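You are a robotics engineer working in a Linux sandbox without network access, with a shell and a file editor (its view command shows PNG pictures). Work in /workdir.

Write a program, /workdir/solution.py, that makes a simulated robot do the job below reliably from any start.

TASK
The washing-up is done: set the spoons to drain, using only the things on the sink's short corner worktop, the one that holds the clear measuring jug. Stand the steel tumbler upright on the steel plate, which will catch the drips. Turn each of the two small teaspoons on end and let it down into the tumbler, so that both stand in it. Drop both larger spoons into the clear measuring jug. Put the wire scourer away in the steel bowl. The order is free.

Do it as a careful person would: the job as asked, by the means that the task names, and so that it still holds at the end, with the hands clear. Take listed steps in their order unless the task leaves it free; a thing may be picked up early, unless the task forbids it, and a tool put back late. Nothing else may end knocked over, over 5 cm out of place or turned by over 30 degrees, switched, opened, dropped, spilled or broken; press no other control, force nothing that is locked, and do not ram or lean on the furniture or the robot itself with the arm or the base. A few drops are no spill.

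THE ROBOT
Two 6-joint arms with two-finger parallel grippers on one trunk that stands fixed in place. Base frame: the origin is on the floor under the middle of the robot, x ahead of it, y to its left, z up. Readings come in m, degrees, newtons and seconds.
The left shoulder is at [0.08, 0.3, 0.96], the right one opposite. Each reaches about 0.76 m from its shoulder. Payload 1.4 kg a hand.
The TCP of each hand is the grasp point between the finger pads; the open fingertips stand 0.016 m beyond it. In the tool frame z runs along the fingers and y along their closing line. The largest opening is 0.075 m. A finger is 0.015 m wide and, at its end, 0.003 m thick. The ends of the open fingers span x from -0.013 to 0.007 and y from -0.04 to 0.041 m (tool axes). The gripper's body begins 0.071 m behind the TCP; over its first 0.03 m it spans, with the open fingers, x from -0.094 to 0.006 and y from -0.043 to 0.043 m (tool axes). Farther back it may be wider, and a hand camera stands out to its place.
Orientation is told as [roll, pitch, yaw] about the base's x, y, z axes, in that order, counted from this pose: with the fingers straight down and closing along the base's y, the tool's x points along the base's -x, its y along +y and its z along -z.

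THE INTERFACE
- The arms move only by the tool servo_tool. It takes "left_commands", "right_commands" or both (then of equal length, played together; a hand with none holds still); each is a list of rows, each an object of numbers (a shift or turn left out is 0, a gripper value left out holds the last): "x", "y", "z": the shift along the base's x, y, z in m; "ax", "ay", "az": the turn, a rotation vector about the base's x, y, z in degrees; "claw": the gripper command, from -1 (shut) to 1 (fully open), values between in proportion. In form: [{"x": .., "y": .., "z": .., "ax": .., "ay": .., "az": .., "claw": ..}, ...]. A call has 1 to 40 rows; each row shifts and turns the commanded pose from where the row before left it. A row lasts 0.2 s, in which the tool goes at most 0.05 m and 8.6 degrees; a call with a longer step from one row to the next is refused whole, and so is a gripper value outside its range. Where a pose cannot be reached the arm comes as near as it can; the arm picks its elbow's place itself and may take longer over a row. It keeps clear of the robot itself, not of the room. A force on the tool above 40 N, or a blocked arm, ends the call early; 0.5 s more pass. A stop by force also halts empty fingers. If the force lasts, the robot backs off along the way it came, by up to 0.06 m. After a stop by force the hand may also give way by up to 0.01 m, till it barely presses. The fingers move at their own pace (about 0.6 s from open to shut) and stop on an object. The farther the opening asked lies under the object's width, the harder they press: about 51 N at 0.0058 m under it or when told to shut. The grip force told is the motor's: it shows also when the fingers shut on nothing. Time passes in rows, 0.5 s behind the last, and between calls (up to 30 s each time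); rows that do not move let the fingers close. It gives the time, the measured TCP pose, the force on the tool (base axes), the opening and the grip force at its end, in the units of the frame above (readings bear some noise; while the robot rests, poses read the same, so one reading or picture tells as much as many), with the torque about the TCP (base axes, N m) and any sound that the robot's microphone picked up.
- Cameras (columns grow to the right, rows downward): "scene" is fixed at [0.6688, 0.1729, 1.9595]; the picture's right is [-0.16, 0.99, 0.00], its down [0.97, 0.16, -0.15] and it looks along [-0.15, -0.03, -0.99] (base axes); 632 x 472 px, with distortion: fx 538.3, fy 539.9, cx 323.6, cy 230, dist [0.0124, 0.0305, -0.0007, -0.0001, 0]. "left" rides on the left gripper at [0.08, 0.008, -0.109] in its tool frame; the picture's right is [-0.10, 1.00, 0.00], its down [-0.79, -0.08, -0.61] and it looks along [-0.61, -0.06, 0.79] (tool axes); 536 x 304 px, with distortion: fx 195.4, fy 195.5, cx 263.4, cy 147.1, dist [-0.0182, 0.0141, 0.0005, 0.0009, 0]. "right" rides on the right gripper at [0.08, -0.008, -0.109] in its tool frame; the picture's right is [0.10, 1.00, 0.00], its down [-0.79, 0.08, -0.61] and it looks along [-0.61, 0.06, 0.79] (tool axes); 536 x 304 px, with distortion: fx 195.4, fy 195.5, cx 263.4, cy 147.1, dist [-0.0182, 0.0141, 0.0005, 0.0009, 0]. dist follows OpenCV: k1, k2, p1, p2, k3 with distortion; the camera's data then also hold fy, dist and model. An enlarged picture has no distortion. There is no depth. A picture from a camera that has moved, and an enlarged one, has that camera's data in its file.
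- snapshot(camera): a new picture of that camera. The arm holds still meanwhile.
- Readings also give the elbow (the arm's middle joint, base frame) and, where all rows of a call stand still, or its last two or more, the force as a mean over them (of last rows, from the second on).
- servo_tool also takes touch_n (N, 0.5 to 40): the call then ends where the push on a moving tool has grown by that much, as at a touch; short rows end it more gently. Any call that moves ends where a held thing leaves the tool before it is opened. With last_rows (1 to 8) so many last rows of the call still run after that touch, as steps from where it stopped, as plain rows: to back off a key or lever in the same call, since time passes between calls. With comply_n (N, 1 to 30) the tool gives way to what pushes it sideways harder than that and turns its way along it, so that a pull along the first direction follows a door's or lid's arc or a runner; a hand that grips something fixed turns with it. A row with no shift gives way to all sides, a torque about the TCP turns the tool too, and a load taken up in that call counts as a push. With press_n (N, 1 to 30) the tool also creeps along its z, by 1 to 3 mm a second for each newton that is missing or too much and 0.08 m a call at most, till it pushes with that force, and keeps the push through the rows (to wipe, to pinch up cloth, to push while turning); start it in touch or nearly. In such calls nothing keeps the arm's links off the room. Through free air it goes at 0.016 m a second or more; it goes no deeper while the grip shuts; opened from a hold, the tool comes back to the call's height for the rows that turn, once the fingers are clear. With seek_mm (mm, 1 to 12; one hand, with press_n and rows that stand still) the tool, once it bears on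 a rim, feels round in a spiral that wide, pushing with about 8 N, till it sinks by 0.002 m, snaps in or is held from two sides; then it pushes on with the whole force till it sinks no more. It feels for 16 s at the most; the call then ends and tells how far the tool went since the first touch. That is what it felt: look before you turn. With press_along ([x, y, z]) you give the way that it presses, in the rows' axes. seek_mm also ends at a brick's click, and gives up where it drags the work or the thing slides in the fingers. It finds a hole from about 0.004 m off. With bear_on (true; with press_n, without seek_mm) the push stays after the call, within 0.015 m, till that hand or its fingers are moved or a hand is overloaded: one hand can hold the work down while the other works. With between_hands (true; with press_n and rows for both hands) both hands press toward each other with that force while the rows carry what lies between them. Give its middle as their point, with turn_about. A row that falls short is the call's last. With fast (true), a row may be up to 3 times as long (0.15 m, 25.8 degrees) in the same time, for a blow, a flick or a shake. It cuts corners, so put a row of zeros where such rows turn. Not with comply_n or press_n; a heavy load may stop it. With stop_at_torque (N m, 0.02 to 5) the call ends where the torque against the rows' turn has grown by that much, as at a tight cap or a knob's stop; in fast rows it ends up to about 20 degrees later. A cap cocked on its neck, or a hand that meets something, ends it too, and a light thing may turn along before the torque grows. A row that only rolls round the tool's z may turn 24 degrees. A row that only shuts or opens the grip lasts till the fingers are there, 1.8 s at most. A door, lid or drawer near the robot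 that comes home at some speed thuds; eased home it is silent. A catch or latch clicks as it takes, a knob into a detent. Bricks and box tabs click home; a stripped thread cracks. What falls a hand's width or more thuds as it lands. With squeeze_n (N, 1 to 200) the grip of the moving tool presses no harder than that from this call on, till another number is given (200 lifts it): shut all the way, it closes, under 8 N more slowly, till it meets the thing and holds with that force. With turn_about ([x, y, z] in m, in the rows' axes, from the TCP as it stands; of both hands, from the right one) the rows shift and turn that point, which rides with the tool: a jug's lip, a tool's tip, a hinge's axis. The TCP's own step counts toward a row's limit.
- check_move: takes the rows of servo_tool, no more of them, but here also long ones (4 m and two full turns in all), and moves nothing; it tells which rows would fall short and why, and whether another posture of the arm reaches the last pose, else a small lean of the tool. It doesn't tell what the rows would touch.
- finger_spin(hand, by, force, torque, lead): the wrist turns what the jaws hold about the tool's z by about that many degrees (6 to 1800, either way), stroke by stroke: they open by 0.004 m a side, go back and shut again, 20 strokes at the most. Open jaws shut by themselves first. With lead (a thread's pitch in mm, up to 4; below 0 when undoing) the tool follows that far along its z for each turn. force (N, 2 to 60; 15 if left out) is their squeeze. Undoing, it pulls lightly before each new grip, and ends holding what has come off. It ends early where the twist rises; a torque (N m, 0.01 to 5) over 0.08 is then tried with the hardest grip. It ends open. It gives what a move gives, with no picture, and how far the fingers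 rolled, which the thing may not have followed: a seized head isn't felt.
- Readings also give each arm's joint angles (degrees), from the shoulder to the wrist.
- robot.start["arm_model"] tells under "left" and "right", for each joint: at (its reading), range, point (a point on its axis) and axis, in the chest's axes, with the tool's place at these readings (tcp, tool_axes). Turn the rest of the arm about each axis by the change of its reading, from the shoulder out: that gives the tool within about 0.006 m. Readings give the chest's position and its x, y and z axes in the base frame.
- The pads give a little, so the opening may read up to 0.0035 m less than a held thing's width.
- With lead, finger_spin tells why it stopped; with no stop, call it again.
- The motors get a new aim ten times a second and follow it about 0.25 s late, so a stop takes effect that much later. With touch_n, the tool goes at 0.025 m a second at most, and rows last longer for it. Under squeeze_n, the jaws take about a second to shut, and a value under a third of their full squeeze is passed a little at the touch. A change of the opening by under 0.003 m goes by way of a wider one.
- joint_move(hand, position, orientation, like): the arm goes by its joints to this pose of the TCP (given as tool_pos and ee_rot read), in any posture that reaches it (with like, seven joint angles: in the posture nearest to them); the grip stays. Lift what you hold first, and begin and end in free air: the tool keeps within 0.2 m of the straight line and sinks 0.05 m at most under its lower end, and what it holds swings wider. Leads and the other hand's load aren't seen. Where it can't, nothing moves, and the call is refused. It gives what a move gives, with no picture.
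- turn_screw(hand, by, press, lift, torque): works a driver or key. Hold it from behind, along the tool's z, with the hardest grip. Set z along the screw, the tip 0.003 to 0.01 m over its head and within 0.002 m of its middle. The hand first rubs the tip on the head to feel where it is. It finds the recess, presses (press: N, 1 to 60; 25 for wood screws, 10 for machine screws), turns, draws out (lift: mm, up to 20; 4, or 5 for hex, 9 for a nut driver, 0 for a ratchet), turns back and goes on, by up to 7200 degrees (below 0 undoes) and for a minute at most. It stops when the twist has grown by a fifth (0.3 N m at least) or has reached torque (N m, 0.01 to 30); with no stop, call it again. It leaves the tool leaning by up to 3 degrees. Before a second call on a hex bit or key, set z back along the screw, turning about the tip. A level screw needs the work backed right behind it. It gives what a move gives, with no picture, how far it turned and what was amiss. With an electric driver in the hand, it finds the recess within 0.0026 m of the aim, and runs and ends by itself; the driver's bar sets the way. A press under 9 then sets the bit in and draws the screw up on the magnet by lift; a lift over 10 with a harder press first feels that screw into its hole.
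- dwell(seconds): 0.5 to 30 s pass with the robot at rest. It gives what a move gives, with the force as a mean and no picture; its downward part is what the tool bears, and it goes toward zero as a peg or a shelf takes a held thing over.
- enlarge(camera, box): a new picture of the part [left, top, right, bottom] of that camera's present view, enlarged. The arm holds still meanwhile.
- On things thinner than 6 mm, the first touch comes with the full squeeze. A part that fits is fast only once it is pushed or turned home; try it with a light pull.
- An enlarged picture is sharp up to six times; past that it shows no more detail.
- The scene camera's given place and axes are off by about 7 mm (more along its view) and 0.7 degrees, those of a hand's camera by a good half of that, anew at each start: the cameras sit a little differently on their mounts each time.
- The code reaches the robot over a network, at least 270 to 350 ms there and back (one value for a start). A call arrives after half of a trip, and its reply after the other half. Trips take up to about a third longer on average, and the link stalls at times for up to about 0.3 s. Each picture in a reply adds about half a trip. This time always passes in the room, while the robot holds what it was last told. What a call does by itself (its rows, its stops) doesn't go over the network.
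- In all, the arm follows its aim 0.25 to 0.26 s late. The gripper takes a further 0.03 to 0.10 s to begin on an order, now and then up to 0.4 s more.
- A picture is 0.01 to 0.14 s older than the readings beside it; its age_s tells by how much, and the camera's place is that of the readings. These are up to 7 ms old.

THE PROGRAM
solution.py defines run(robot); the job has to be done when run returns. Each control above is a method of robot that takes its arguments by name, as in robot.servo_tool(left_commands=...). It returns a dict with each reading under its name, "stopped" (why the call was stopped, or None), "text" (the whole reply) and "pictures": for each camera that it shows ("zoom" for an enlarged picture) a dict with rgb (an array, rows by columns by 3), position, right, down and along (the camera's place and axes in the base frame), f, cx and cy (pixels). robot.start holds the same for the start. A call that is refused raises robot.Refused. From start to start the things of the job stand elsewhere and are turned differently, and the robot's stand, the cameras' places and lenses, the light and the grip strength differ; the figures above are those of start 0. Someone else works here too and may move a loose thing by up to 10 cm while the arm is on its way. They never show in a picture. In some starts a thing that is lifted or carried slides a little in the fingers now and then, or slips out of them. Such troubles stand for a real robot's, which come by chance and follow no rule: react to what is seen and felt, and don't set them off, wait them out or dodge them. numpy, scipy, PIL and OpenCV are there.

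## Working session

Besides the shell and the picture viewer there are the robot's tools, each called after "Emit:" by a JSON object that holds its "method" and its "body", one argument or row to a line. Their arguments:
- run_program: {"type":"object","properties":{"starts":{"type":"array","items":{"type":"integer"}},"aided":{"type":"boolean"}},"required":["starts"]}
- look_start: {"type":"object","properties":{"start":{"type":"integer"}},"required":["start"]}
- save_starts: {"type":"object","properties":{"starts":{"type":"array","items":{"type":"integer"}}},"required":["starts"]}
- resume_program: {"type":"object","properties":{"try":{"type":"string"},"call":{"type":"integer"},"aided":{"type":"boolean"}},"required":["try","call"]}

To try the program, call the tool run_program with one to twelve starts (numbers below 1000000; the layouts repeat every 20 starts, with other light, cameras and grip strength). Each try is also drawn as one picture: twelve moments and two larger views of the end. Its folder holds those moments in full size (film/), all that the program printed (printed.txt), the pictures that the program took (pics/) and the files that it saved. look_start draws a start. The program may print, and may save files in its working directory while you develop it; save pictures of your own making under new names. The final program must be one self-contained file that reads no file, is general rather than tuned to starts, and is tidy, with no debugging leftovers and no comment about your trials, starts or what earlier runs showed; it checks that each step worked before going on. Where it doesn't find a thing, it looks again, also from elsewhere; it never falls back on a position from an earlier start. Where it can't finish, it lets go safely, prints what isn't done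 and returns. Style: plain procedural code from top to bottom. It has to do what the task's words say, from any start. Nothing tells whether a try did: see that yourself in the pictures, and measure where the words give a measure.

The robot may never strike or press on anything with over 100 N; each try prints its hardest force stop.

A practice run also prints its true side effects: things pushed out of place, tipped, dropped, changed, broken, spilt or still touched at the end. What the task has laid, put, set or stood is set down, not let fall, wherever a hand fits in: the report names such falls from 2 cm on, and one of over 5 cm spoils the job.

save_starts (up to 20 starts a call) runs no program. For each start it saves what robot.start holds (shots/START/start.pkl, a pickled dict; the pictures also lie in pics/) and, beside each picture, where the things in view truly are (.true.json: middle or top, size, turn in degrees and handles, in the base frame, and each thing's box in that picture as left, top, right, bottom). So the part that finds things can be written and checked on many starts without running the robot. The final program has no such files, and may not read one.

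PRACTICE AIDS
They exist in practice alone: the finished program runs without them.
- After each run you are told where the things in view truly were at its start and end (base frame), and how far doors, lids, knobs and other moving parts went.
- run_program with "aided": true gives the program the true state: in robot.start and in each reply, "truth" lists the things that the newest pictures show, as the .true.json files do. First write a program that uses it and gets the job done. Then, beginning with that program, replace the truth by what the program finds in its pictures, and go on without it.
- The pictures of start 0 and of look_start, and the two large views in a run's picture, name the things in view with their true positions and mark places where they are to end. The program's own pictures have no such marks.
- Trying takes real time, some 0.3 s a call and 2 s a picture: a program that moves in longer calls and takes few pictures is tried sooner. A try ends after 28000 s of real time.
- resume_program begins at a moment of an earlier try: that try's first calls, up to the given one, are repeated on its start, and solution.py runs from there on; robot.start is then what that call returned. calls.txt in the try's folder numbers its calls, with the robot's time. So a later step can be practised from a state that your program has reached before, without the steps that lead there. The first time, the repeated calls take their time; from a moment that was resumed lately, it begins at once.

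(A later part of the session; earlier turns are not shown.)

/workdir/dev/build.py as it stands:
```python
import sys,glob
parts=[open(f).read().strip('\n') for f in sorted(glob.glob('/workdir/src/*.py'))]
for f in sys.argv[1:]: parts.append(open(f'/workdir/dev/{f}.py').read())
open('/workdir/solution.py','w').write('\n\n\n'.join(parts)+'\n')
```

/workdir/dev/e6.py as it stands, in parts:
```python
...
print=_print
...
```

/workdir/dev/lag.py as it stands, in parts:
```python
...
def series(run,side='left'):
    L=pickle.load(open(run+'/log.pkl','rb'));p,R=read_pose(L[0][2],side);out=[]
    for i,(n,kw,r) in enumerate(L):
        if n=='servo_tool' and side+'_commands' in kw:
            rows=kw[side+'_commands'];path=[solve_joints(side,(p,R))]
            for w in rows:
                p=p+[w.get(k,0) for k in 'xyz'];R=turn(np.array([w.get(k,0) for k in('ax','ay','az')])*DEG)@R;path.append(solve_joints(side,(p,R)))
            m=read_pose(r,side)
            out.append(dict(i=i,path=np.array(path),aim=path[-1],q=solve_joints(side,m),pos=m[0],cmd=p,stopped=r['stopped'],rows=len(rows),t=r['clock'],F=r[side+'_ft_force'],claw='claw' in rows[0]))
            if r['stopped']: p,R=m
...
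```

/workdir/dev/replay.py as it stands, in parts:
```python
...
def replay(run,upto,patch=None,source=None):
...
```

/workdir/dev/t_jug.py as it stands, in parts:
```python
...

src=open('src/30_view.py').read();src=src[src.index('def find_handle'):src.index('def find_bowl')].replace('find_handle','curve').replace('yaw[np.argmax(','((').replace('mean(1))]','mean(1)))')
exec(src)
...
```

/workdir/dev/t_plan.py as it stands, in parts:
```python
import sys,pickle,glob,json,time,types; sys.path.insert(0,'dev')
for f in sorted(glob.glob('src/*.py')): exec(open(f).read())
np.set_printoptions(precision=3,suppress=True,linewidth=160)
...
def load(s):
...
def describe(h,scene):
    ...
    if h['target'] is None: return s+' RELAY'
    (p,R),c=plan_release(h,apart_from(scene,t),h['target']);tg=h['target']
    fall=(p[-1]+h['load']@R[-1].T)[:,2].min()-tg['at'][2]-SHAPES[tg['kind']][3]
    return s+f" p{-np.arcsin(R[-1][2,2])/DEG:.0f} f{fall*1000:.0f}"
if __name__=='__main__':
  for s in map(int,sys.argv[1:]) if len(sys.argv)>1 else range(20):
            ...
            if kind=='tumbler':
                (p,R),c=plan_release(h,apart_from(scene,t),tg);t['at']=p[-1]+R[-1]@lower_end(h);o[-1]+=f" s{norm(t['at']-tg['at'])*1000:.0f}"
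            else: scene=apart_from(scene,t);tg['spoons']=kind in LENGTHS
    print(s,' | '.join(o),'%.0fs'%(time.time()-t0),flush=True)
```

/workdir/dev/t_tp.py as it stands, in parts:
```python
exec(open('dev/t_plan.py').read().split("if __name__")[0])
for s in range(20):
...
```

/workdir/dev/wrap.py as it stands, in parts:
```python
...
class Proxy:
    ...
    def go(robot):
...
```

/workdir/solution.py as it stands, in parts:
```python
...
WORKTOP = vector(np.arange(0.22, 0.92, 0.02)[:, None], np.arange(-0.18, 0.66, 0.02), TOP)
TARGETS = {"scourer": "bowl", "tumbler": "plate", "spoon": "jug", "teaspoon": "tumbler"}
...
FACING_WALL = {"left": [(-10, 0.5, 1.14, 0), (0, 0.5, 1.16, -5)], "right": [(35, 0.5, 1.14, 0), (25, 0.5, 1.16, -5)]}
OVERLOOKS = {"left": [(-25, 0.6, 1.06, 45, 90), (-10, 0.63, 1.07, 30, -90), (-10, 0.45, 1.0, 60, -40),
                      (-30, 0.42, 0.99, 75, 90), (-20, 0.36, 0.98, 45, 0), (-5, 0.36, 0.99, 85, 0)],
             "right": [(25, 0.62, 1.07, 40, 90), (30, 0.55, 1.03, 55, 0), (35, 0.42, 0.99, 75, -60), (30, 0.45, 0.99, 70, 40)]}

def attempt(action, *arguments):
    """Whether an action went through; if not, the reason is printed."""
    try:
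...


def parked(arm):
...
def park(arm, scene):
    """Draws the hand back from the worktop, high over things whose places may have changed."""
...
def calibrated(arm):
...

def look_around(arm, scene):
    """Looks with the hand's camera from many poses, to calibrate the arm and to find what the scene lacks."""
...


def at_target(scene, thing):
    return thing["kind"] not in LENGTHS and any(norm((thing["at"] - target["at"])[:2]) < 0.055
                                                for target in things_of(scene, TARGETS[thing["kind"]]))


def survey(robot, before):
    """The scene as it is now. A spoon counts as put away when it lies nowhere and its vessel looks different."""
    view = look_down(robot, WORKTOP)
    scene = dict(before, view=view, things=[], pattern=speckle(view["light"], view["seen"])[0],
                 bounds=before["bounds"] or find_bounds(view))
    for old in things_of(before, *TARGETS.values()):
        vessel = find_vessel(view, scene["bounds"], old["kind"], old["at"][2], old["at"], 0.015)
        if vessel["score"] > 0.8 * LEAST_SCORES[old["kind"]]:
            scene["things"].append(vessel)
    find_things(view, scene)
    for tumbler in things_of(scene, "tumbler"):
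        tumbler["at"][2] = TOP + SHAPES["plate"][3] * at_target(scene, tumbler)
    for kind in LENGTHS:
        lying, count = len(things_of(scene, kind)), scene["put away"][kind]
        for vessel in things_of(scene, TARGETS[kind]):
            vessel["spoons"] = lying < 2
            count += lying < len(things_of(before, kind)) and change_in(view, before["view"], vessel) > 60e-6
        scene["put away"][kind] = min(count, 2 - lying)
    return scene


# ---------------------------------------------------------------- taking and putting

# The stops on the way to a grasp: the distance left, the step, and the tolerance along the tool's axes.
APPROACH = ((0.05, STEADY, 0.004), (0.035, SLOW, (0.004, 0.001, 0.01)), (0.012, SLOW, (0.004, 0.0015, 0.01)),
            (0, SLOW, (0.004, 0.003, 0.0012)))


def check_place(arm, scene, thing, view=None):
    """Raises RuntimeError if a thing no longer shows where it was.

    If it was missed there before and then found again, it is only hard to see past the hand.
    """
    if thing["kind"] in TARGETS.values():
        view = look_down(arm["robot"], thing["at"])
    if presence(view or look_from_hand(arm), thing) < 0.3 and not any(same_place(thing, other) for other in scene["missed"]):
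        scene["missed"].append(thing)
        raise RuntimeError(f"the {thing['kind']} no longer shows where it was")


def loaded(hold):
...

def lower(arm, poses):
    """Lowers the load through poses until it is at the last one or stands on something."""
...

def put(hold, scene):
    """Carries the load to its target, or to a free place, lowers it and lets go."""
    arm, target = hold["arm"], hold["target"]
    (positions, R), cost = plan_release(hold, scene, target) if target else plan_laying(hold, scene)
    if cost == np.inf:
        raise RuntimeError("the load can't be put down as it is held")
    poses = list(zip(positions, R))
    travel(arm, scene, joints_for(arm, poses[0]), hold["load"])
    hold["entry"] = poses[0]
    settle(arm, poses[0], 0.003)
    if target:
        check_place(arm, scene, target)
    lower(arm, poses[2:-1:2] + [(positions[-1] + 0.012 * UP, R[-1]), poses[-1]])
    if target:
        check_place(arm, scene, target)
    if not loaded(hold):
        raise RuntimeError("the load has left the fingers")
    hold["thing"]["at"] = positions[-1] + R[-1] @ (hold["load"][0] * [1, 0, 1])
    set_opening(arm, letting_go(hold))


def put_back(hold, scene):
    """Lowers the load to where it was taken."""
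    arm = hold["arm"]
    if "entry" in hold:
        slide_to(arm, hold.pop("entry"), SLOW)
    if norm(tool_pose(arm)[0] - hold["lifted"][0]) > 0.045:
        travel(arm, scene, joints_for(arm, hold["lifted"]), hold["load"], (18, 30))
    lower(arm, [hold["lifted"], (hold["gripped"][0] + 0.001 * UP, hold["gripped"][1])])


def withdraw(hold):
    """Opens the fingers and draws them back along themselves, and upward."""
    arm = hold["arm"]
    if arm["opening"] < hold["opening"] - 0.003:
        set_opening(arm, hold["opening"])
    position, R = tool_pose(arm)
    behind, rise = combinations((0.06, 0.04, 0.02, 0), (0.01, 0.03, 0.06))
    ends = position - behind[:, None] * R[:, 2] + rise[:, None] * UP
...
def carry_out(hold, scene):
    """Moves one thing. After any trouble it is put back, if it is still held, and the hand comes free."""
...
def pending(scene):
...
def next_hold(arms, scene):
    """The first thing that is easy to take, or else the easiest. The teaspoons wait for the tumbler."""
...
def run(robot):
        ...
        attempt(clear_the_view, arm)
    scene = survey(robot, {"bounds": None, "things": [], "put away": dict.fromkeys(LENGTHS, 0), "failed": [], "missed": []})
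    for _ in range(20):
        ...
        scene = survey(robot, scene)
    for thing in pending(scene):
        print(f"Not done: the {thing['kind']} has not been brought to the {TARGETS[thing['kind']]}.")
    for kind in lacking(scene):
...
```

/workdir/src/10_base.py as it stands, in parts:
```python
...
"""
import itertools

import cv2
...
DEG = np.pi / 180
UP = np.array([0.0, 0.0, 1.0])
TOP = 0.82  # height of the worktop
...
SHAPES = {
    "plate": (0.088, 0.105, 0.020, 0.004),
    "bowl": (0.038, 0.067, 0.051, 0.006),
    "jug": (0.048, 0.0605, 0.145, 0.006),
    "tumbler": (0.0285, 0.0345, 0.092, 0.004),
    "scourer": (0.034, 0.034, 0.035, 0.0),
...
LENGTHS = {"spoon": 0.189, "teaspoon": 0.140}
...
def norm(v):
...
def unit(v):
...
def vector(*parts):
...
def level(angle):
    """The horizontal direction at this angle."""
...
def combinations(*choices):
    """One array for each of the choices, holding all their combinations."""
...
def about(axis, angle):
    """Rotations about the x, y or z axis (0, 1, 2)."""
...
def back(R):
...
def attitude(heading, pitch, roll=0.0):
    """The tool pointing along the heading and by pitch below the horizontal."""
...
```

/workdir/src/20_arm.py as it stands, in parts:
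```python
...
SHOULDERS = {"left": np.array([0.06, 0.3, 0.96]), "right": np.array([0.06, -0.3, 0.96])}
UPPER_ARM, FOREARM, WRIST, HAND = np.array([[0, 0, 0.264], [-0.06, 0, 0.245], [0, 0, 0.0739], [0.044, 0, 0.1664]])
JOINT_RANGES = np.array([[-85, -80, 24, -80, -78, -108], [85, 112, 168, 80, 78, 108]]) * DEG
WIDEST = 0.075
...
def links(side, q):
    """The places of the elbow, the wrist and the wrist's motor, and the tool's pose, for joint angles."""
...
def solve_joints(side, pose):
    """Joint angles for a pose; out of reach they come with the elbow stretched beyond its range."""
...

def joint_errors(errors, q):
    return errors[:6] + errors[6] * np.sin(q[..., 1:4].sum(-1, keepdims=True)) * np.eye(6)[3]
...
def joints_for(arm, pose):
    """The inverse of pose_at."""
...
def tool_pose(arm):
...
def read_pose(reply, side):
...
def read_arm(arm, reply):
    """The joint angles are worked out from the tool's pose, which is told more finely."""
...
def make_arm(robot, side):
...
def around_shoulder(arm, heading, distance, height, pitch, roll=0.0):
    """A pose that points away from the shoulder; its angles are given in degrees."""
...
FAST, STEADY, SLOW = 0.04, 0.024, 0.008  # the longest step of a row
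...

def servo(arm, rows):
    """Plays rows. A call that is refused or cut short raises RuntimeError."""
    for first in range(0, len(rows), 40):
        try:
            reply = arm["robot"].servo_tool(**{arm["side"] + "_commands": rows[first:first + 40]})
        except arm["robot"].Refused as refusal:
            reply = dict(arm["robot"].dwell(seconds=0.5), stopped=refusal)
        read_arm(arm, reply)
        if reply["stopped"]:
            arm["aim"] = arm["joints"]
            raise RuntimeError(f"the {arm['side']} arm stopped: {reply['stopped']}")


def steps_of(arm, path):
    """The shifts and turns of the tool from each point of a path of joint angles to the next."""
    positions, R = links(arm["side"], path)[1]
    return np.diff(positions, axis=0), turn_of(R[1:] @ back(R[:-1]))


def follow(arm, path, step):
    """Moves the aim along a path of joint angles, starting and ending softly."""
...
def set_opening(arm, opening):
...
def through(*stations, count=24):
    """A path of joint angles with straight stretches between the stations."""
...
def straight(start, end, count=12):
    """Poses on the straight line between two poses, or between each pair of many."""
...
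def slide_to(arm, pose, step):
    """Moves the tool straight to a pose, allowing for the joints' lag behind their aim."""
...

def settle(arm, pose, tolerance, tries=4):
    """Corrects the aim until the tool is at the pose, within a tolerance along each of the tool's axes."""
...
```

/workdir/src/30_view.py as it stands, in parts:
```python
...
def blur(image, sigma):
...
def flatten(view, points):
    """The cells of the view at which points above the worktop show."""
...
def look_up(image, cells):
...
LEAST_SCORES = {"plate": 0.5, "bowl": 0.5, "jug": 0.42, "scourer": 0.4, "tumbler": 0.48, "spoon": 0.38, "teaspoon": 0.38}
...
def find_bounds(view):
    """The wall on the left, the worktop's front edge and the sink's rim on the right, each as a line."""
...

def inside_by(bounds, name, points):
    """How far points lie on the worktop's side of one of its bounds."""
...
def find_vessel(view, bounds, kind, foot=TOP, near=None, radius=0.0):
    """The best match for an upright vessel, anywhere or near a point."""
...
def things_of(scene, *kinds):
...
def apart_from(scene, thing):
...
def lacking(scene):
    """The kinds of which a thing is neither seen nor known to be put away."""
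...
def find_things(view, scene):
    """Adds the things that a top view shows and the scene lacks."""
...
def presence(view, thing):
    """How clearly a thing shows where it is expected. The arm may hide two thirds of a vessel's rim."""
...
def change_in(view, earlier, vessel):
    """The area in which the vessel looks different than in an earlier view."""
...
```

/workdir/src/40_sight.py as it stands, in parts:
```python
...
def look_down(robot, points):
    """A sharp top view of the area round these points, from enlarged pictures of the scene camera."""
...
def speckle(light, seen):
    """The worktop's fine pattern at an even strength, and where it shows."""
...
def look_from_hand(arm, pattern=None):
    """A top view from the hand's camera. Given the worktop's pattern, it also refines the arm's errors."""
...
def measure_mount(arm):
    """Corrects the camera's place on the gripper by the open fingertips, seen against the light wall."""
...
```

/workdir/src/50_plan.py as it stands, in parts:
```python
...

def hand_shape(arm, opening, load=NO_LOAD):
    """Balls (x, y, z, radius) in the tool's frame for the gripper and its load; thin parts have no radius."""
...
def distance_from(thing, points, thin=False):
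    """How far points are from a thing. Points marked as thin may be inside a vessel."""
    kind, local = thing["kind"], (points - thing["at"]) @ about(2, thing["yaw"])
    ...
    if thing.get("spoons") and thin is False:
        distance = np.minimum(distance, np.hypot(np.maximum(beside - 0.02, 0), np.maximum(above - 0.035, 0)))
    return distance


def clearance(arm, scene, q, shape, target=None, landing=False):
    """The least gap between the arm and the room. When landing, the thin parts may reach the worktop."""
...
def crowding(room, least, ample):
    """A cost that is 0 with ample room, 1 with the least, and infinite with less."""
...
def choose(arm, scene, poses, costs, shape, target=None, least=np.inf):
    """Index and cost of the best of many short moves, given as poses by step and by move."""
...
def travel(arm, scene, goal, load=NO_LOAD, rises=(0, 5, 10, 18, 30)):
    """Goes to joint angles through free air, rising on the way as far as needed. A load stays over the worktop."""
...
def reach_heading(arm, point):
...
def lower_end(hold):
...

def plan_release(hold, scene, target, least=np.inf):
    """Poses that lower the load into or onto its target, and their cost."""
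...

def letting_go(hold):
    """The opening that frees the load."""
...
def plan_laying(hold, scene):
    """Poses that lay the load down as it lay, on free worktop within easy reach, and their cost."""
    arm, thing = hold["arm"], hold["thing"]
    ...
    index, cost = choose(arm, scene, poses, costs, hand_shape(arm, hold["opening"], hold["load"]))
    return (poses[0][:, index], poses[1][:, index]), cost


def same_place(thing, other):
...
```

```bash
cd /workdir && python3 dev/lag.py runs/010_start13 132 152 | cut -c1-200; python3 - <<'EOF'
import pickle
L=pickle.load(open('runs/010_start13/log.pkl','rb'))
for i in (145,146,147,166):
    r=L[i][2];print(i,[k for k in r if 'leant' in k],r.get('left_tool_pos'),r.get('left_elbow'),r.get('left_joint angles'))
for u in [r for n,k,r in L[:147] if r.get('truth')][-1]['truth']: print(u)
EOF
ls runs/010_start13; echo; python3 dev/lag.py runs/009_start0 176 186 | cut -c1-200; echo;  python3 dev/lag.py runs/010_start18 14 20 | cut -c1-200
```

```text
132 2 q [ 23  34  76 -11  -2   0] daim [ 0.04  0.03  0.14  1.10  0.06 -0.06] lag [ 0.27  0.56 -0.22  0.47  0.11 -0.19] z 1077.4 cmd 1071.2 
135 6 q [ 23  34  82 -18  -2   0] daim [ 0.06  0.61  7.00 -8.25 -0.06  0.60] lag [ 0.21  0.63  0.28 -0.64  0.06  0.32] z 1045.8 cmd 1039.1 
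136 7 q [ 24  36  88 -26  -2   0] daim [-0.02  1.83  6.04 -7.96 -0.07  0.08] lag [ 0.16  0.44  0.60 -1.05  0.10  0.19] z 1006.9 cmd 1001.5 
137 4 q [ 24  38  92 -31  -2   0] daim [-0.03  1.42  3.66 -5.27  0.01 -0.46] lag [ 0.05  0.53  0.42 -0.64  0.12 -0.03] z 984.3 cmd 977.8 
138 3 q [ 24  39  93 -33  -2   0] daim [-0.10  1.19  0.85 -1.80  0.01  0.40] lag [ 0.03  0.32  0.44 -0.52  0.22  0.04] z 970.3 cmd 965.5 
140 3 q [ 24  39  93 -34  -2   0] daim [ 0.00  0.00  0.00  0.00  0.00  0.00] lag [ 0.01  0.32  0.42 -0.39  0.14  0.05] z 970.6 cmd 965.5 
141 8 q [ 24  26 109 -36  -3   0] daim [  0.32 -14.50  16.36  -2.72  -0.62   0.05] lag [ 0.14 -0.97  0.52 -0.67 -0.39  0.01] z 989.0 cmd 997.2 
142 3 q [ 24  26 109 -36  -3   0] daim [ 0.00  0.00  0.00  0.00  0.00  0.00] lag [ 0.12 -0.84  0.17 -0.46 -0.37  0.02] z 988.5 cmd 997.2 
143 23 q [ 40  31  79  65   4  22] daim [ 16.38   7.71 -30.43  99.69   7.48  21.62] lag [ 0.22  1.16 -0.21 -2.00  0.57  0.25] z 914.8 cmd 907.8 
146 3 q [ 40  32  79  65   4  22] daim [ 0.00  0.00  0.00  0.00  0.00  0.00] lag [ 0.27  0.83  0.04 -2.06  0.42  0.08] z 913.8 cmd 907.8 
147 2 q [ 40  32  82  58   5  22] daim [ 0.33  1.29  3.76 -6.60  0.64  0.30] lag [ 0.79  1.87  0.90 -1.40  0.37  0.06] z 898.8 cmd 882.6 
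148 4 q [ 40  33  83  59   5  22] daim [ 0.52  1.04  0.86  2.36 -0.05 -0.40] lag [ 1.24  1.70  0.82  0.20  0.20 -0.11] z 887.2 cmd 873.2 
149 3 q [ 40  33  84  56   5  22] daim [ 0.65  0.73  1.99 -3.38 -0.62  0.60] lag [ 1.78  2.11  1.45 -0.78 -0.21  0.11] z 878.9 cmd 859.2 
150 2 q [ 40  33  85  54   5  22] daim [ 0.54  0.41  0.63 -0.68  0.04 -0.40] lag [ 2.24  2.55  1.02  0.40 -0.18 -0.05] z 874.4 cmd 853.9 
151 3 q [ 40  34  84  57   5  22] daim [ 0.46  0.39 -1.85  1.18  0.04  0.10] lag [ 2.70  2.60  0.28 -0.81 -0.15  0.11] z 877.2 cmd 858.8 
152 2 q [ 40  34  84  56   5  22] daim [ 0.26 -0.00  0.68 -1.21  0.02  0.30] lag [ 2.88  2.53  0.80 -1.37 -0.06  0.24] z 875.9 cmd 855.8 
145 [] None None None
146 ['the left forearm leant on something, up to 4 N'] [0.338, 0.5703, 0.9138] [0.1808, 0.4023, 1.185] [-40.0, 31.7, 0.0, 78.8, 65.1, 94.2, -21.9]
147 ['the left forearm leant on something, up to 13 N'] [0.35, 0.5815, 0.8988] [0.1862, 0.4035, 1.1874] [-39.8, 31.9, 0.0, 81.8, 57.8, 94.9, -22.2]
166 ['the left forearm leant on something, up to 13 N'] [0.346, 0.5825, 0.8448] [0.1937, 0.4115, 1.175] [-40.2, 35.6, 0.0, 88.7, 48.3, 94.9, -22.7]
{'name': 'steel tumbler', 'centre': [0.656, 0.542, 0.87], 'size': [0.069, 0.069, 0.092], 'yaw': -53.0, 'tilt': 0, 'foot_top_z': [0.824, 0.916]}
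{'name': 'steel dinner plate', 'centre': [0.657, 0.544, 0.83], 'size': [0.208, 0.208, 0.02], 'yaw': 88.0, 'tilt': 0, 'foot_top_z': [0.82, 0.84]}
{'name': 'teaspoon', 'centre': [0.325, 0.565, 0.827], 'size': [0.14, 0.029, 0.014], 'yaw': -163.0, 'tilt': 0, 'foot_top_z': [0.82, 0.834], 'handles': [[0.343, 0.571, 0.827]]}
{'name': 'tumbler', 'top': [0.656, 0.542, 0.828], 'size': [0.038, 0.038], 'yaw': -53.0}
{'name': 'teaspoon', 'centre': [0.672, 0.551, 0.895], 'size': [0.14, 0.029, 0.014], 'yaw': 22.0, 'tilt': 54, 'foot_top_z': [0.834, 0.956], 'handles': [[0.662, 0.547, 0.879]]}
{'name': 'spoon', 'centre': [0.793, 0.285, 0.91], 'size': [0.189, 0.039, 0.018], 'yaw': 178.0, 'tilt': 67, 'foot_top_z': [0.819, 1.001], 'handles': [[0.804, 0.285, 0.934]]}
{'name': 'measuring jug', 'centre': [0.781, 0.28, 0.892], 'size': [0.173, 0.12, 0.145], 'yaw': -34.0, 'tilt': 0, 'foot_top_z': [0.82, 0.965], 'handles': [[0.848, 0.235, 0.9]]}
{'name': 'spoon', 'centre': [0.788, 0.286, 0.909], 'size': [0.189, 0.039, 0.018], 'yaw': 179.0, 'tilt': 66, 'foot_top_z': [0.819, 0.999], 'handles': [[0.799, 0.286, 0.933]]}
{'name': 'steel scourer', 'centre': [0.565, 0.149, 0.841], 'size': [0.074, 0.074, 0.035], 'yaw': -77.0, 'tilt': 0, 'foot_top_z': [0.824, 0.859]}
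{'name': 'used steel bowl', 'centre': [0.566, 0.15, 0.845], 'size': [0.132, 0.132, 0.051], 'yaw': -63.0, 'tilt': 0, 'foot_top_z': [0.82, 0.871]}
calls.txt
film
film.png
log.pkl
out.txt
pics
printed.txt
solution.py

176 9 q [  9  41  71 -16  -1   0] daim [ -0.37   0.53  10.69 -11.55   0.83  -0.13] lag [-0.34  0.15  0.12 -0.84  0.42 -0.12] z 1061.3 cmd 1062.0 
177 11 q [  9  43  81 -29  -1   1] daim [  0.15   3.35   9.94 -13.53  -0.90   0.16] lag [-0.22  0.76  0.18 -0.74 -0.15  0.02] z 1003.1 cmd 996.0 
178 6 q [  9  45  82 -35  -1   1] daim [ 0.04  2.59  2.22 -4.04  0.06 -0.02] lag [-0.29  1.18  0.62  1.09  0.02 -0.01] z 988.0 cmd 964.9 
179 4 q [  9  46  82 -36  -1   1] daim [-0.10  0.42  0.41  2.43  0.06 -0.02] lag [-0.35  1.54  0.90  3.71  0.05 -0.07] z 987.1 cmd 947.0 
180 4 q [  9  46  82 -35  -1   1] daim [-0.01  0.30  0.23  0.81 -0.06 -0.08] lag [-0.31  1.78  1.16  4.45 -0.07 -0.17] z 986.4 cmd 938.6 
182 3 q [  9  45  82 -36  -1   0] daim [ 0.00  0.00  0.00  0.00  0.00  0.00] lag [-0.32  2.02  1.18  4.90 -0.16 -0.08] z 991.1 cmd 938.6 
183 10 q [  9  36 107 -53  -1   0] daim [  0.12 -15.27  19.30  -7.64  -0.10   0.05] lag [-0.23 -3.64 -3.85 13.94 -0.02  0.08] z 972.9 cmd 982.6 
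184 3 q [  9  36 107 -53  -1   1] daim [ 0.00  0.00  0.00  0.00  0.00  0.00] lag [-0.19 -3.53 -3.99 13.91 -0.06 -0.13] z 972.9 cmd 982.6 
185 28 q [-68 -21 111  68   0   0] daim [-76.40 -46.43   1.98 113.12   1.25  -0.46] lag [-0.20  6.81 -6.53  6.52 -0.20  0.00] z 1025.7 cmd 1030.0 

14 20 q [-30  39  49  47   3  86] daim [-30.21  42.46 -67.25  74.91   3.68  86.31] lag [-0.19  0.46 -0.14  0.20  0.31  0.47] z 1063.8 cmd 1060.0 
16 33 q [ -6  58  24  45  -3 -86] daim [  24.45   16.65  -22.07   -3.87   -7.13 -173.07] lag [ 0.20 -1.52  1.99 -1.71 -0.25 -0.55] z 1046.3 cmd 1054.9 
18 11 q [ -6  29  68  59  -1 -35] daim [ -0.28 -26.10  38.69  19.11   2.45  52.06] lag [-0.06  0.98 -2.51  2.60  0.22  0.38] z 985.6 cmd 988.8 stopped in row 11 (left hand): the arm w
```

```bash
cd /workdir && python3 - <<'EOF'
import sys,pickle,glob; sys.path.insert(0,'dev')
from replay import replay
import numpy as np
G,F=replay('runs/010_start13',147)
print(F.keys())
arm=[f['arm'] for f in F.values() if 'arm' in f][0];scene=[f['scene'] for f in F.values() if 'scene' in f][0]
print(scene['bounds'],arm['errors'][:7]/G['DEG'])
N={}
for f in sorted(glob.glob('src/*.py')): exec(open(f).read(),N)
L=pickle.load(open('runs/010_start13/log.pkl','rb'))
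for i in (143,146,147,152,166):
    q=N['solve_joints']('left',N['read_pose'](L[i][2],'left'))
    parts,(p,R)=N['links']('left',q+N['joint_errors'](arm['errors'],q))
    parts=parts-p+N['pose_at'](arm,q)[0]
    print(i,np.round(q/N['DEG']),np.round(parts,3).tolist(),N['inside_by'](scene['bounds'],'wall',parts)-[0.06,0.055,0.042],N['clearance'](arm,dict(scene,things=[]),q,N['hand_shape'](arm,0.03),None,True))
EOF
ls runs/010_start13/film runs/010_start13/pics | head -60
```

```text
runs/010_start13/film:
00_0s.png
01_28s.png
02_59s.png
03_80s.png
04_100s.png
05_120s.png
06_153s.png
07_174s.png
08_212s.png
09_245s.png
10_296s.png
11_341s.png

runs/010_start13/pics:
000_left.json
000_left.png
000_right.json
000_right.png
000_scene.json
000_scene.png
004_scene.json
004_scene.png
005_zoom.json
005_zoom.png
006_zoom.json
006_zoom.png
007_zoom.json
007_zoom.png
008_zoom.json
008_zoom.png
009_zoom.json
009_zoom.png
010_zoom.json
010_zoom.png
013_zoom.json
013_zoom.png
015_left.json
015_left.png
019_left.json
019_left.png
022_left.json
022_left.png
025_left.json
025_left.png
028_left.json
028_left.png
030_left.json
030_left.png
033_left.json
033_left.png
034_scene.json
034_scene.png
041_scene.json
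041_scene.png
045_left.json
045_left.png
046_scene.json
046_scene.png
052_left.jsonTraceback (most recent call last):
  File "<stdin>", line 4, in <module>
  File "/workdir/dev/replay.py", line 19, in replay
    try: G['run'](R())
         ~^^^^^^^
KeyError: 'run'
```

View /workdir/runs/010_start13/film.png

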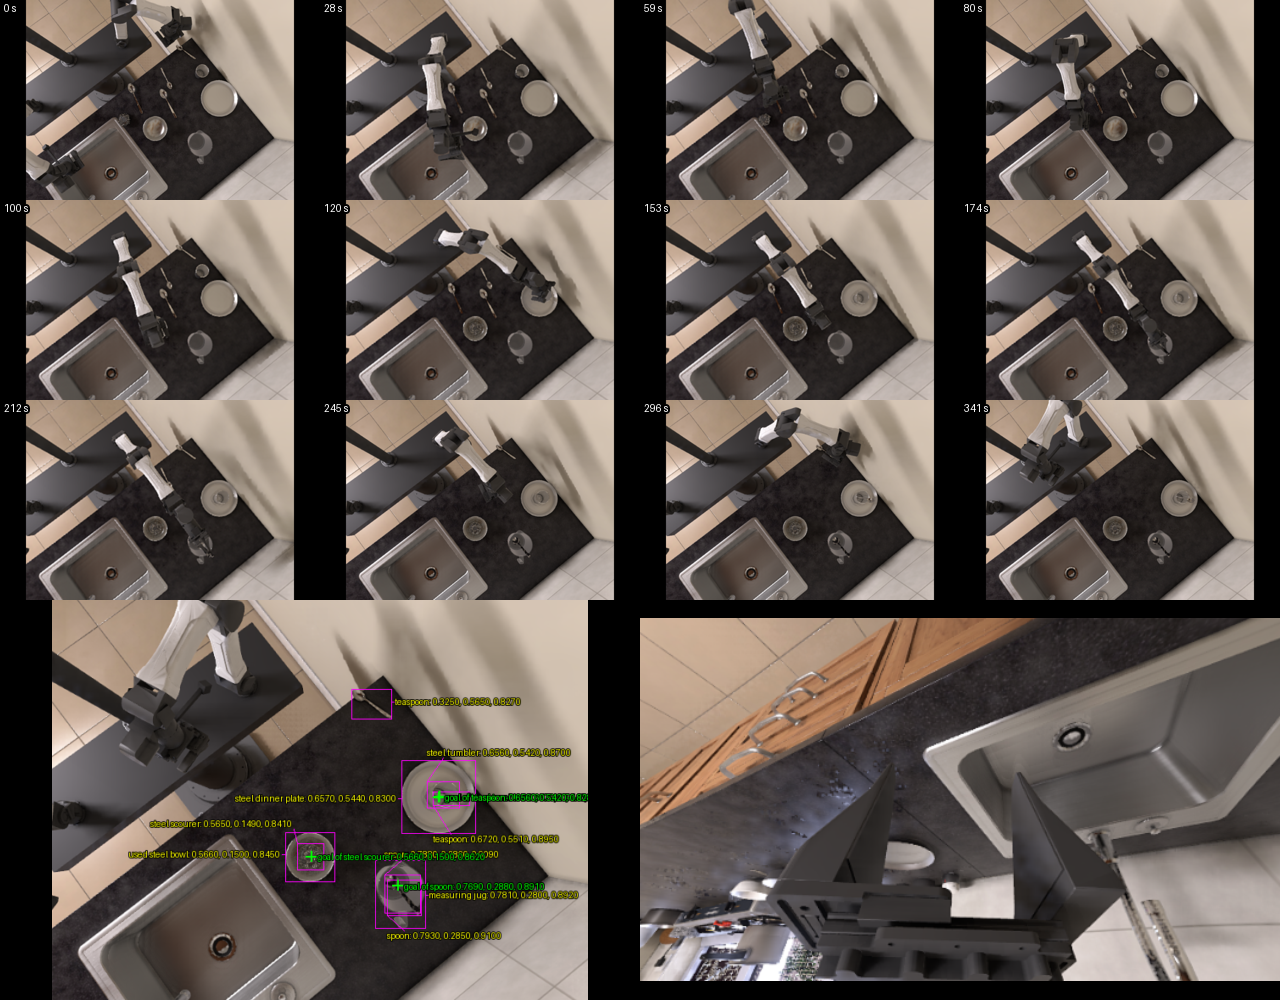

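```bash
cd /workdir && python3 - <<'EOF'
exec(open('dev/data.py').read())
v,tr=load(sorted(glob.glob('dev/data/010_start13*'))[0]);b=find_bounds(v);print(b)
L=pickle.load(open('runs/010_start13/log.pkl','rb'))
import types
arm=make_arm(types.SimpleNamespace(start=L[0][2]),'left');arm['errors'][3]=3*DEG
for i in (143,146,147,152,166):
    q=solve_joints('left',read_pose(L[i][2],'left'))
    parts,(p,R)=links('left',q+joint_errors(arm['errors'],q))
    print(i,np.round(q/DEG),np.round(parts,3).tolist(),inside_by(b,'wall',parts)-[0.06,0.055,0.042],clearance(arm,dict(bounds=b,things=[]),q,hand_shape(arm,0.03),None,True))
print(parked(arm)/DEG if 'parked' in globals() else '')
for s in('left','right'):
  arm['side']=s
  for pl in OVERLOOKS[s]+FACING_WALL[s]:
    q=joints_for(dict(arm,errors=arm['errors']*0),around_shoulder(arm,*pl));p,R=around_shoulder(arm,*pl);sh=hand_shape(arm,WIDEST)
    print(s,pl,np.round(q/DEG),'lowest %.3f'%((p+sh[:,:3]@R.T)[:,2]-sh[:,3]).min())
EOF
```

```text
{'wall': (np.float64(0.6390000000000002), np.float64(0.010000000000000009)), 'front': (np.float64(0.27700000000000014), np.float64(-0.004999999999999994)), 'sink': (np.float64(0.004000000000000226), np.float64(0.0050000000000000044))}
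143 [40. 31. 79. 65.  4. 22.] [[0.181, 0.401, 1.185], [0.372, 0.562, 1.156], [0.426, 0.607, 1.084]] [ 0.18   0.025 -0.006] -0.006054457669489054
146 [40. 32. 79. 65.  4. 22.] [[0.182, 0.402, 1.185], [0.374, 0.563, 1.155], [0.427, 0.608, 1.083]] [ 0.179  0.025 -0.006] -0.006480263090343406
147 [40. 32. 82. 58.  5. 22.] [[0.183, 0.402, 1.184], [0.374, 0.561, 1.14], [0.431, 0.609, 1.073]] [ 0.179  0.026 -0.008] -0.007766679843548917
152 [40. 34. 84. 56.  5. 22.] [[0.188, 0.408, 1.179], [0.375, 0.565, 1.117], [0.429, 0.612, 1.047]] [ 0.173  0.022 -0.01 ] -0.010209926756287145
166 [40. 36. 89. 48.  5. 23.] [[0.193, 0.412, 1.175], [0.373, 0.565, 1.086], [0.429, 0.612, 1.018]] [ 0.169  0.023 -0.011] -0.010900857368889315
[-68.    -14.309 104.849  74.46    0.     -0.   ]
left (-25, 0.6, 1.06, 45, 90) [-30.  40.  48.  47.   4.  86.] lowest 1.020
left (-10, 0.63, 1.07, 30, -90) [ -5.  35.  65.  20.  -4. -87.] lowest 1.027
left (-10, 0.45, 1.0, 60, -40) [ -6.  20.  81.  50.  -2. -36.] lowest 0.970
left (-30, 0.42, 0.99, 75, 90) [-37.  20.  81.  64.   2.  84.] lowest 0.964
left (-20, 0.36, 0.98, 45, 0) [-20. -10. 123.  22.   0.  -0.] lowest 0.964
left (-5, 0.36, 0.99, 85, 0) [-5. 25. 71. 79. -0. -0.] lowest 0.973
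left (-10, 0.5, 1.14, 0) [-10.  -2. 115. -23.  -0.  -0.] lowest 1.032
left (0, 0.5, 1.16, -5) [  0.  -3. 116. -28.   0.   0.] lowest 1.042
right (25, 0.62, 1.07, 40, 90) [20. 41. 47. 42.  4. 87.] lowest 1.029
right (30, 0.55, 1.03, 55, 0) [30. 56. 14. 76.  0. -0.] lowest 1.013
right (35, 0.42, 0.99, 75, -60) [ 40.  25.  73.  68.  -1. -55.] lowest 0.965
right (30, 0.45, 0.99, 70, 40) [26. 30. 65. 65.  1. 36.] lowest 0.964
right (35, 0.5, 1.14, 0) [ 35.  -2. 115. -23.  -0.  -0.] lowest 1.032
right (25, 0.5, 1.16, -5) [ 25.  -3. 116. -28.  -0.  -0.] lowest 1.042
```

```bash
cd /workdir && cat > dev/x_sync.py <<'EOF'
def run(robot):
    np.set_printoptions(precision=2,suppress=True)
    arm={"robot":robot,"side":"left","errors":np.zeros(20)}
    r=robot.start;print(r['left_joint angles'],r['clock'])
    try:
        r2=robot.joint_move(hand="left",position=r["left_tool_pos"],orientation=r["left_ee_rot"],like=r["left_joint angles"])
        print(r2['text'][:600])
    except robot.Refused as e: print('refused',e)
    read_arm(arm,r);arm['aim']=arm['joints']
    for g in ([22,-30,140,15,0,0],[0,-14,105,60,0,0],[-68,-14,105,74,0,0],[-20,0,105,60,0,0]):
        follow(arm,through(arm['aim'],np.array(g)*DEG),FAST);print((arm['aim']-arm['joints'])/DEG)
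EOF
python3 dev/build.py x_sync
```

```text
(no output)
```

Emit:
{"method": "resume_program", "body": {
  "try": "011_start10",
  "call": 94,
  "aided": true
}}

```text
start 10: the program ran to its end; ended at 209 s after 5 calls; force stops 0; side effects: none; picture: runs/012_start10/film.png
truly, at the start (base frame, m): steel tumbler middle [0.383, 0.415, 0.866], turned 131.0 degrees; steel dinner plate middle [0.723, 0.389, 0.83], turned 66.0 degrees; teaspoon middle [0.498, 0.314, 0.827], turned 179.0 degrees; tumbler top [0.383, 0.415, 0.824], turned 131.0 degrees; teaspoon middle [0.45, 0.23, 0.827], turned 0.0 degrees; spoon middle [0.453, 0.152, 0.829], turned -7.0 degrees; measuring jug middle [0.773, 0.137, 0.892], turned -94.0 degrees; spoon middle [0.423, 0.039, 0.829], turned -178.0 degrees; steel scourer middle [0.367, -0.081, 0.837], turned 149.0 degrees; used steel bowl middle [0.654, -0.085, 0.845], turned -173.0 degrees; sink unit cupboard door middle [0.374, 0.218, 0.47], turned to 0.0 degrees (shut 0.0, open 94.0)
truly, at the end (base frame, m): steel tumbler middle [0.475, 0.386, 0.866], turned 142.0 degrees; steel dinner plate middle [0.723, 0.389, 0.83], turned 66.0 degrees; teaspoon middle [0.498, 0.314, 0.827], turned 179.0 degrees; teaspoon middle [0.45, 0.23, 0.827], turned 0.0 degrees; spoon middle [0.453, 0.152, 0.829], turned -7.0 degrees; measuring jug middle [0.773, 0.137, 0.892], turned -94.0 degrees; spoon middle [0.423, 0.039, 0.829], turned -178.0 degrees; steel scourer middle [0.67, -0.079, 0.846], turned 134.0 degrees; used steel bowl middle [0.654, -0.085, 0.845], turned -173.0 degrees
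truly, parts that move: sink unit cupboard door turns from 0 (shut) to 94 (open) degrees: 0 at the start, 0 to 0 on the way, 0 at the end; tap spout turns from 0 (shut) to 60 (open) degrees: 0 at the start, 0 to 0 on the way, 0 at the end; tap lever turns from 0 (shut) to 40 (open) degrees: 0 at the start, 0 to 0 on the way, 0 at the end
[-21.9, -56.2, 0.0, 153.5, 25.3, 86.1, -5.3] 197.7
clock: 198.8
left_tool_pos: [0.2762, 0.3793, 0.9688]
left_ee_rot: [4.5, -57.4, 12.0]
left_ft_force: [0.3, -0.9, -0.2]
left_ft_torque: [0.01, -0.01, 0.0]
left_gripper_width: 0.0752
left_gripper_force: 0.0
left_joint angles: [-21.9, -56.1, 0.0, 153.5, 25.3, 86.2, -5.3]
left_elbow: [-0.1232, 0.2279, 1.1056]
right_tool_pos: [0.2512, -0.4089, 1.0305]
right_ee_rot: [-0.1, -15.1, -29.7]
right_ft_force: [-0.5, -0.3, -0.3]
right_ft_torque: [0.0, 0.04, 0.03]
right_gripper_width: 0.0747
right_gripper_force: 0.1
right_joint angles: [-29.6, -14.4, 0.0, 104.7, 74.5, 90.1, 0.2]
right_elbow: [0.0203, -0.2776,
[-0.07  0.68 -0.79 -0.59  0.23 -0.45]
[-0.37  0.11 -0.44  0.53  0.03  0.12]
[-0.39 -0.45  0.31  0.54  0.1   0.01]
[ 0.08  0.17 -0.21 -0.16  0.16 -0.22]
```

```bash
cd /workdir && python3 - <<'EOF'
import re
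def sub(f,a,b,n=1):
    s=open(f).read();assert s.count(a)==n,(f,a,s.count(a));open(f,'w').write(s.replace(a,b))
f='src/10_base.py'
sub(f,"import itertools\n","import contextlib\nimport itertools\n")
f='src/20_arm.py'
sub(f,"[[-85, -80, 24,","[[-85, -45, 24,")
s=open(f).read();a=s.index('def servo(');b=s.index('def steps_of')
open(f,'w').write(s[:a]+'''def servo(arm, rows):
    """Plays rows. A call that is refused or cut short sets the aim to where the arm is and raises RuntimeError."""
    robot, side = arm["robot"], arm["side"]
    for first in range(0, len(rows), 40):
        try:
            reply = robot.servo_tool(**{side + "_commands": rows[first:first + 40]})
            trouble = "a row fell short" if "out of reach" in reply["text"] else None
        except robot.Refused as refusal:
            reply, trouble = robot.dwell(seconds=0.5), refusal
        read_arm(arm, reply)
        if trouble:
            with contextlib.suppress(robot.Refused):
                robot.joint_move(hand=side, position=reply[side + "_tool_pos"], orientation=reply[side + "_ee_rot"],
                                 like=reply[side + "_joint angles"])
        if trouble or reply["stopped"]:
            arm["aim"] = arm["joints"]
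            raise RuntimeError(f"the {side} arm stopped: {trouble or reply['stopped']}")


'''+s[b:])
sub(f,'''def settle(arm''','''def held_up(arm):
    """How far the tool is above its aim. In free air that is no more than the joints' lag."""
    return steps_of(arm, np.array([arm["aim"], arm["joints"]]))[0][0, 2]


def settle(arm''')
open(f,'a').write('''

def lower(arm, end):
    """Lowers the load in short steps until the tool is at a pose or the load stands on something."""
    start = tool_pose(arm)
    for pose in list(zip(*straight(start, end, 2 + int(norm(end[0] - start[0]) / 0.015))))[1:]:
        slide_to(arm, pose, SLOW)
        if held_up(arm) > 0.016:
            follow(arm, arm["joints"], SLOW)
            break
''')
f='src/30_view.py'
open(f,'a').write('''

def standing_spoon(kind, vessel, lean, first_share):
    """Points up a spoon that leans in this direction, from the edge of a vessel's floor over the opposite rim."""
    foot, rim, height, floor = SHAPES[vessel["kind"]]
    low, high = vector(-0.85 * foot, 0, floor), vector(0.92 * rim, 0, height)
    points = low + LENGTHS[kind] * np.arange(first_share, 1.01, 0.04)[:, None] * unit(high - low)
    return vessel["at"] + points @ back(about(2, lean))


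def find_lean(view, earlier, kind, vessel):
    """The direction in which a spoon leans that has come into a vessel since an earlier view."""
    leans = np.arange(0, 360, 4) * DEG
    upper_ends = flatten(view, standing_spoon(kind, vessel, leans, 0.84))
    return leans[np.argmax(look_up(blur(norm(view["edges"] - earlier["edges"]), 2), upper_ends).mean(1))]
''')
f='src/50_plan.py'
sub(f,'''    """How far points are from a thing. Points marked as thin may be inside a vessel."""''',
'''    """How far points are from a thing. Points marked as thin may be inside a vessel and brush a spoon there."""''')
sub(f,'''np.maximum(above - 0.035, 0)))
    return''','''np.maximum(above - 0.035, 0)))
    elif "standing" in thing:
        gap = norm(points[..., None, :] - thing["standing"]).min(-1)
        distance = np.minimum(distance, np.where(thin, 0.004 + gap / 2, gap - 0.008))
    return''')
s=open(f).read();a=s.index('def plan_release(');b=s.index('def letting_go')
open(f,'w').write(s[:a]+'''def release_choices(kind, target):
    """Ways to put a load down, and their costs.

    A way is the hand's swing from the arm's line, the load's lean at the end and the share of it at the entry,
    how far it stays short of the target's middle and aside from it, and the height at which it is let go.
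    """
    swings = np.array([0, 15, -15, 35, -35]) * DEG
    if kind == "tumbler":
        ways = combinations(swings, [0], [1], np.arange(0, 0.041, 0.01), [0], [-0.002])
        return ways, (ways[3] / 0.035) ** 2
    if kind == "scourer":
        ways = combinations(swings, np.arange(-40, 21, 4) * DEG, [1], np.arange(-0.016, 0.03, 0.008), [0],
                            [0.002, 0.005, 0.008, 0.011, 0.015, 0.02, 0.028])
        return ways, (ways[1] / (30 * DEG)) ** 2 + (ways[3] / 0.02) ** 2 + (ways[5] / 0.007) ** 2
    room, height = SHAPES[target["kind"]][0] - 0.012, 0.012 if kind == "teaspoon" else 0.02
    ways = combinations(swings, np.arange(-12, 31, 6) * DEG, [1, 0.3], room * np.array([0, 0.35, 0.7, 1]),
                        room * np.array([0, 0.55, -0.55] if target.get("spoons") else [0]), height * np.array([0.5, 1, 1.6, 2.4]))
    return ways, (ways[1] / (20 * DEG) - 0.6) ** 2 + 0.2 * (1 - ways[2]) + 0.3 * (ways[4] != 0) + (ways[5] / height) ** 2


def plan_release(hold, scene, target, least=np.inf):
    """The poses between which the load is lowered into or onto its target, and their cost."""
    arm, kind = hold["arm"], hold["thing"]["kind"]
    _, _, height, floor = SHAPES[target["kind"]]
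    (swing, lean, first_lean, short, aside, fall), costs = release_choices(kind, target)
    heading = reach_heading(arm, target["at"]) + swing
    R = attitude(heading, hold["pitch"] + lean * [first_lean, np.ones_like(lean)])
    offset = short[:, None] * level(heading) + aside[:, None] * level(heading + np.pi / 2)
    positions = target["at"] - np.array([offset if kind == "tumbler" else 0.3 * offset, offset])
    positions -= R @ (hold["load"][1:].mean(0) if kind == "scourer" else lower_end(hold))
    heights = np.broadcast_arrays(height + (0.055 if target.get("spoons") else 0.025), floor + fall)
    positions[..., 2] = target["at"][2] + heights - (R[..., 2, :] @ hold["load"].T).min(-1)
    if kind == "tumbler":
        costs += 100 * crowding(0.8 + short - norm(target["at"] - SHOULDERS[arm["side"]]), -1, 0.1)
    poses = straight(*zip(positions, R), 7)
    shape = hand_shape(arm, letting_go(hold), hold["load"])
    index, cost = choose(arm, scene, poses, costs + (swing / (30 * DEG)) ** 2, shape, target, least)
    return list(zip(positions[:, index], R[:, index])), cost


'''+s[b:])
sub(f,'''    """Poses that lay the load down as it lay, on free worktop within easy reach, and their cost."""''',
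'''    """The poses between which the load is laid down as it lay, on free worktop within easy reach, and their cost."""''')
sub(f,"    return (poses[0][:, index], poses[1][:, index]), cost\n","    return list(zip(poses[0][::2, index], poses[1][::2, index])), cost\n")

f='src/60_job.py'
s=open(f).read();a=s.index('OVERLOOKS =');b=s.index('def attempt')
s=s[:a]+'''OVERLOOKS = {"left": [(-25, 0.58, 1.06, 45, 90), (-10, 0.61, 1.07, 30, -90), (-10, 0.45, 1.01, 60, -40),
                      (-30, 0.42, 1.01, 75, 90), (-20, 0.36, 1.0, 45, 0), (-5, 0.36, 1.0, 85, 0)],
             "right": [(25, 0.59, 1.06, 40, 90), (30, 0.52, 1.02, 55, 0), (35, 0.42, 1.01, 75, -60), (30, 0.44, 1.01, 70, 40)]}


'''+s[b:]
a=s.index('def look_around');b=s.index('# ---------------------------------------------------------------- taking')
s=s[:a]+'''def at_target(scene, thing):
    return thing["kind"] not in LENGTHS and any(norm((thing["at"] - target["at"])[:2]) < 0.055
                                                for target in things_of(scene, TARGETS[thing["kind"]]))


def count_spoons(scene, before, kind):
    """A spoon counts as put away when it lies nowhere and its vessel looks different."""
    lying, count = len(things_of(scene, kind)), scene["put away"][kind]
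    for vessel in things_of(scene, TARGETS[kind]):
        if lying < len(things_of(before, kind)) and change_in(scene["view"], before["view"], vessel) > 60e-6:
            count += 1
            scene["leans"][kind] = find_lean(scene["view"], before["view"], kind, vessel)
        vessel["spoons"] = lying < 2
        if vessel["spoons"] and kind in scene["leans"]:
            vessel["standing"] = standing_spoon(kind, vessel, scene["leans"][kind], 0.0 if kind == "spoon" else 0.6)
    scene["put away"][kind] = min(count, 2 - lying)


def survey(robot, before, hand_views=()):
    """The scene as it is now. What the scene camera does not show is looked for in the views from a hand."""
    view = look_down(robot, WORKTOP)
    scene = dict(before, view=view, things=[], pattern=speckle(view["light"], view["seen"])[0],
                 bounds=before["bounds"] or find_bounds(view))
    for old in things_of(before, *TARGETS.values()):
        vessel = find_vessel(view, scene["bounds"], old["kind"], old["at"][2], old["at"], 0.015)
        if vessel["score"] > 0.8 * LEAST_SCORES[old["kind"]]:
            scene["things"].append(vessel)
    find_things(view, scene)
    for hand_view in hand_views:
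        if lacking(scene):
            find_things(hand_view, scene)
    for tumbler in things_of(scene, "tumbler"):
        tumbler["at"][2] = TOP + SHAPES["plate"][3] * at_target(scene, tumbler)
    for kind in LENGTHS:
        count_spoons(scene, before, kind)
    return scene


def look_around(arm, scene):
    """Looks with the hand's camera from many poses, which calibrates the arm, and then surveys the scene anew."""
    for place in [] if arm["sightings"] else FACING_WALL[arm["side"]]:
        if attempt(travel, arm, scene, joints_for(arm, around_shoulder(arm, *place))) and measure_mount(arm):
            break
    views = []
    for place in OVERLOOKS[arm["side"]]:
        goal = joints_for(arm, around_shoulder(arm, *place))
        if clearance(arm, scene, goal, hand_shape(arm, WIDEST)) > 0.025 and attempt(travel, arm, scene, goal):
            view = look_from_hand(arm, scene["pattern"])
            if arm["sightings"]:
                views.append(view)
    park(arm, scene)
    return survey(arm["robot"], scene, views[::-1])


'''+s[b:]
a=s.index('def lower(');b=s.index('def withdraw')
s=s[:a]+'''def put(hold, scene):
    """Carries the load to its target, or to a free place, lowers it and lets go."""
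    arm, thing, target = hold["arm"], hold["thing"], hold["target"]
    (entry, end), cost = plan_release(hold, scene, target) if target else plan_laying(hold, scene)
    if cost == np.inf:
        raise RuntimeError("the load can't be put down as it is held")
    travel(arm, scene, joints_for(arm, entry), hold["load"])
    hold["entry"] = entry
    settle(arm, entry, 0.003)
    if target:
        check_place(arm, scene, target)
    lower(arm, end)
    if target:
        check_place(arm, scene, target)
    position, R = tool_pose(arm)
    points = position + hold["load"] @ R.T
    if points[:, 2].min() > TOP + (0.08 if thing["kind"] == "spoon" else 0.05):
        raise RuntimeError("the load does not go down")
    if not loaded(hold):
        raise RuntimeError("the load has left the fingers")
    if target and thing["kind"] in LENGTHS:
        target["spoons"] = True
    elif target:
        thing["at"] = np.r_[points[0, :2], TOP + SHAPES[target["kind"]][3]]
    set_opening(arm, letting_go(hold))


def put_back(hold, scene):
    """Lowers the load to where it was taken."""
    arm = hold["arm"]
    if "entry" in hold:
        slide_to(arm, hold.pop("entry"), SLOW)
    if norm(tool_pose(arm)[0] - hold["lifted"][0]) > 0.045:
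        travel(arm, scene, joints_for(arm, hold["lifted"]), hold["load"], (18, 30))
    lower(arm, (hold["gripped"][0] + 0.001 * UP, hold["gripped"][1]))


'''+s[b:]
s=s.replace('''            (0, SLOW, (0.004, 0.003, 0.0012)))
''','''            (0, SLOW, (0.004, 0.003, 0.0012)))
LEAST_PRESENCE = {"plate": 0.3, "bowl": 0.3, "jug": 0.3, "scourer": 0.12, "tumbler": 0.2, "spoon": 0.18, "teaspoon": 0.18}
''')
s=s.replace('''    if presence(view or look_from_hand(arm), thing) < 0.3 and not any(same_place(thing, other) for other in scene["missed"]):
''','''    shows = presence(view or look_from_hand(arm), thing) > LEAST_PRESENCE[thing["kind"]]
    if not shows and not any(same_place(thing, other) for other in scene["missed"]):
''')
a=s.index('    scene = survey(robot, {"bounds"');b=s.index('    for thing in pending(scene):\n        print')
s=s[:a]+'''    scene = survey(robot, {"bounds": None, "things": [], "put away": dict.fromkeys(LENGTHS, 0), "leans": {},
                           "failed": [], "missed": []})
    for _ in range(20):
        if lacking(scene) or not calibrated(arms[0]):
            scene = look_around(arms[0], scene)
        hold = next_hold(arms, scene)
        if not hold:
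            break
        if calibrated(hold["arm"]):
            carry_out(hold, scene)
            park(hold["arm"], scene)
            scene = survey(robot, scene)
        else:
            scene = look_around(hold["arm"], scene)
'''+s[b:]
open(f,'w').write(s)
f='dev/t_plan.py'
sub(f,"(p,R),c=plan_release(h,apart_from(scene,t),h['target']);tg=h['target']","P,c=plan_release(h,apart_from(scene,t),h['target']);tg=h['target'];p,R=zip(*P)\n    e=p[-1]+R[-1]@lower_end(h)-tg['at'];hd=reach_heading(h['arm'],tg['at']);s+=f\" o{e@level(hd)*1e3:.0f},{e@level(hd+np.pi/2)*1e3:.0f} L{(-np.arcsin(R[-1][2,2])-h['pitch'])/DEG:.0f}\"")
sub(f,"(p,R),c=plan_release(h,apart_from(scene,t),tg);t['at']","P,c=plan_release(h,apart_from(scene,t),tg);p,R=zip(*P);t['at']")
sub(f,"else: scene=apart_from(scene,t);tg['spoons']=kind in LENGTHS","else:\n                scene=apart_from(scene,t);tg['spoons']=kind in LENGTHS\n                if tg['spoons']: tg['standing']=standing_spoon(kind,tg,reach_heading(arms[0],tg['at'])+LEAN,0. if kind=='spoon' else 0.6)")
sub(f,"if __name__==","import os;LEAN=float(os.environ.get('LEAN',0))*DEG\nif __name__==")
EOF
(python3 dev/t_plan.py 0 1 2 3 4 5 6 7 8 9 > /tmp/a.txt 2>&1 &  python3 dev/t_plan.py 10 11 12 13 14 15 16 17 18 19 > /tmp/b.txt 2>&1; wait); cat /tmp/a.txt /tmp/b.txt
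```

```text
Still running in the background as job /tmp/bash_jobs.1000/4ec1446e93df (pid 4414).
```

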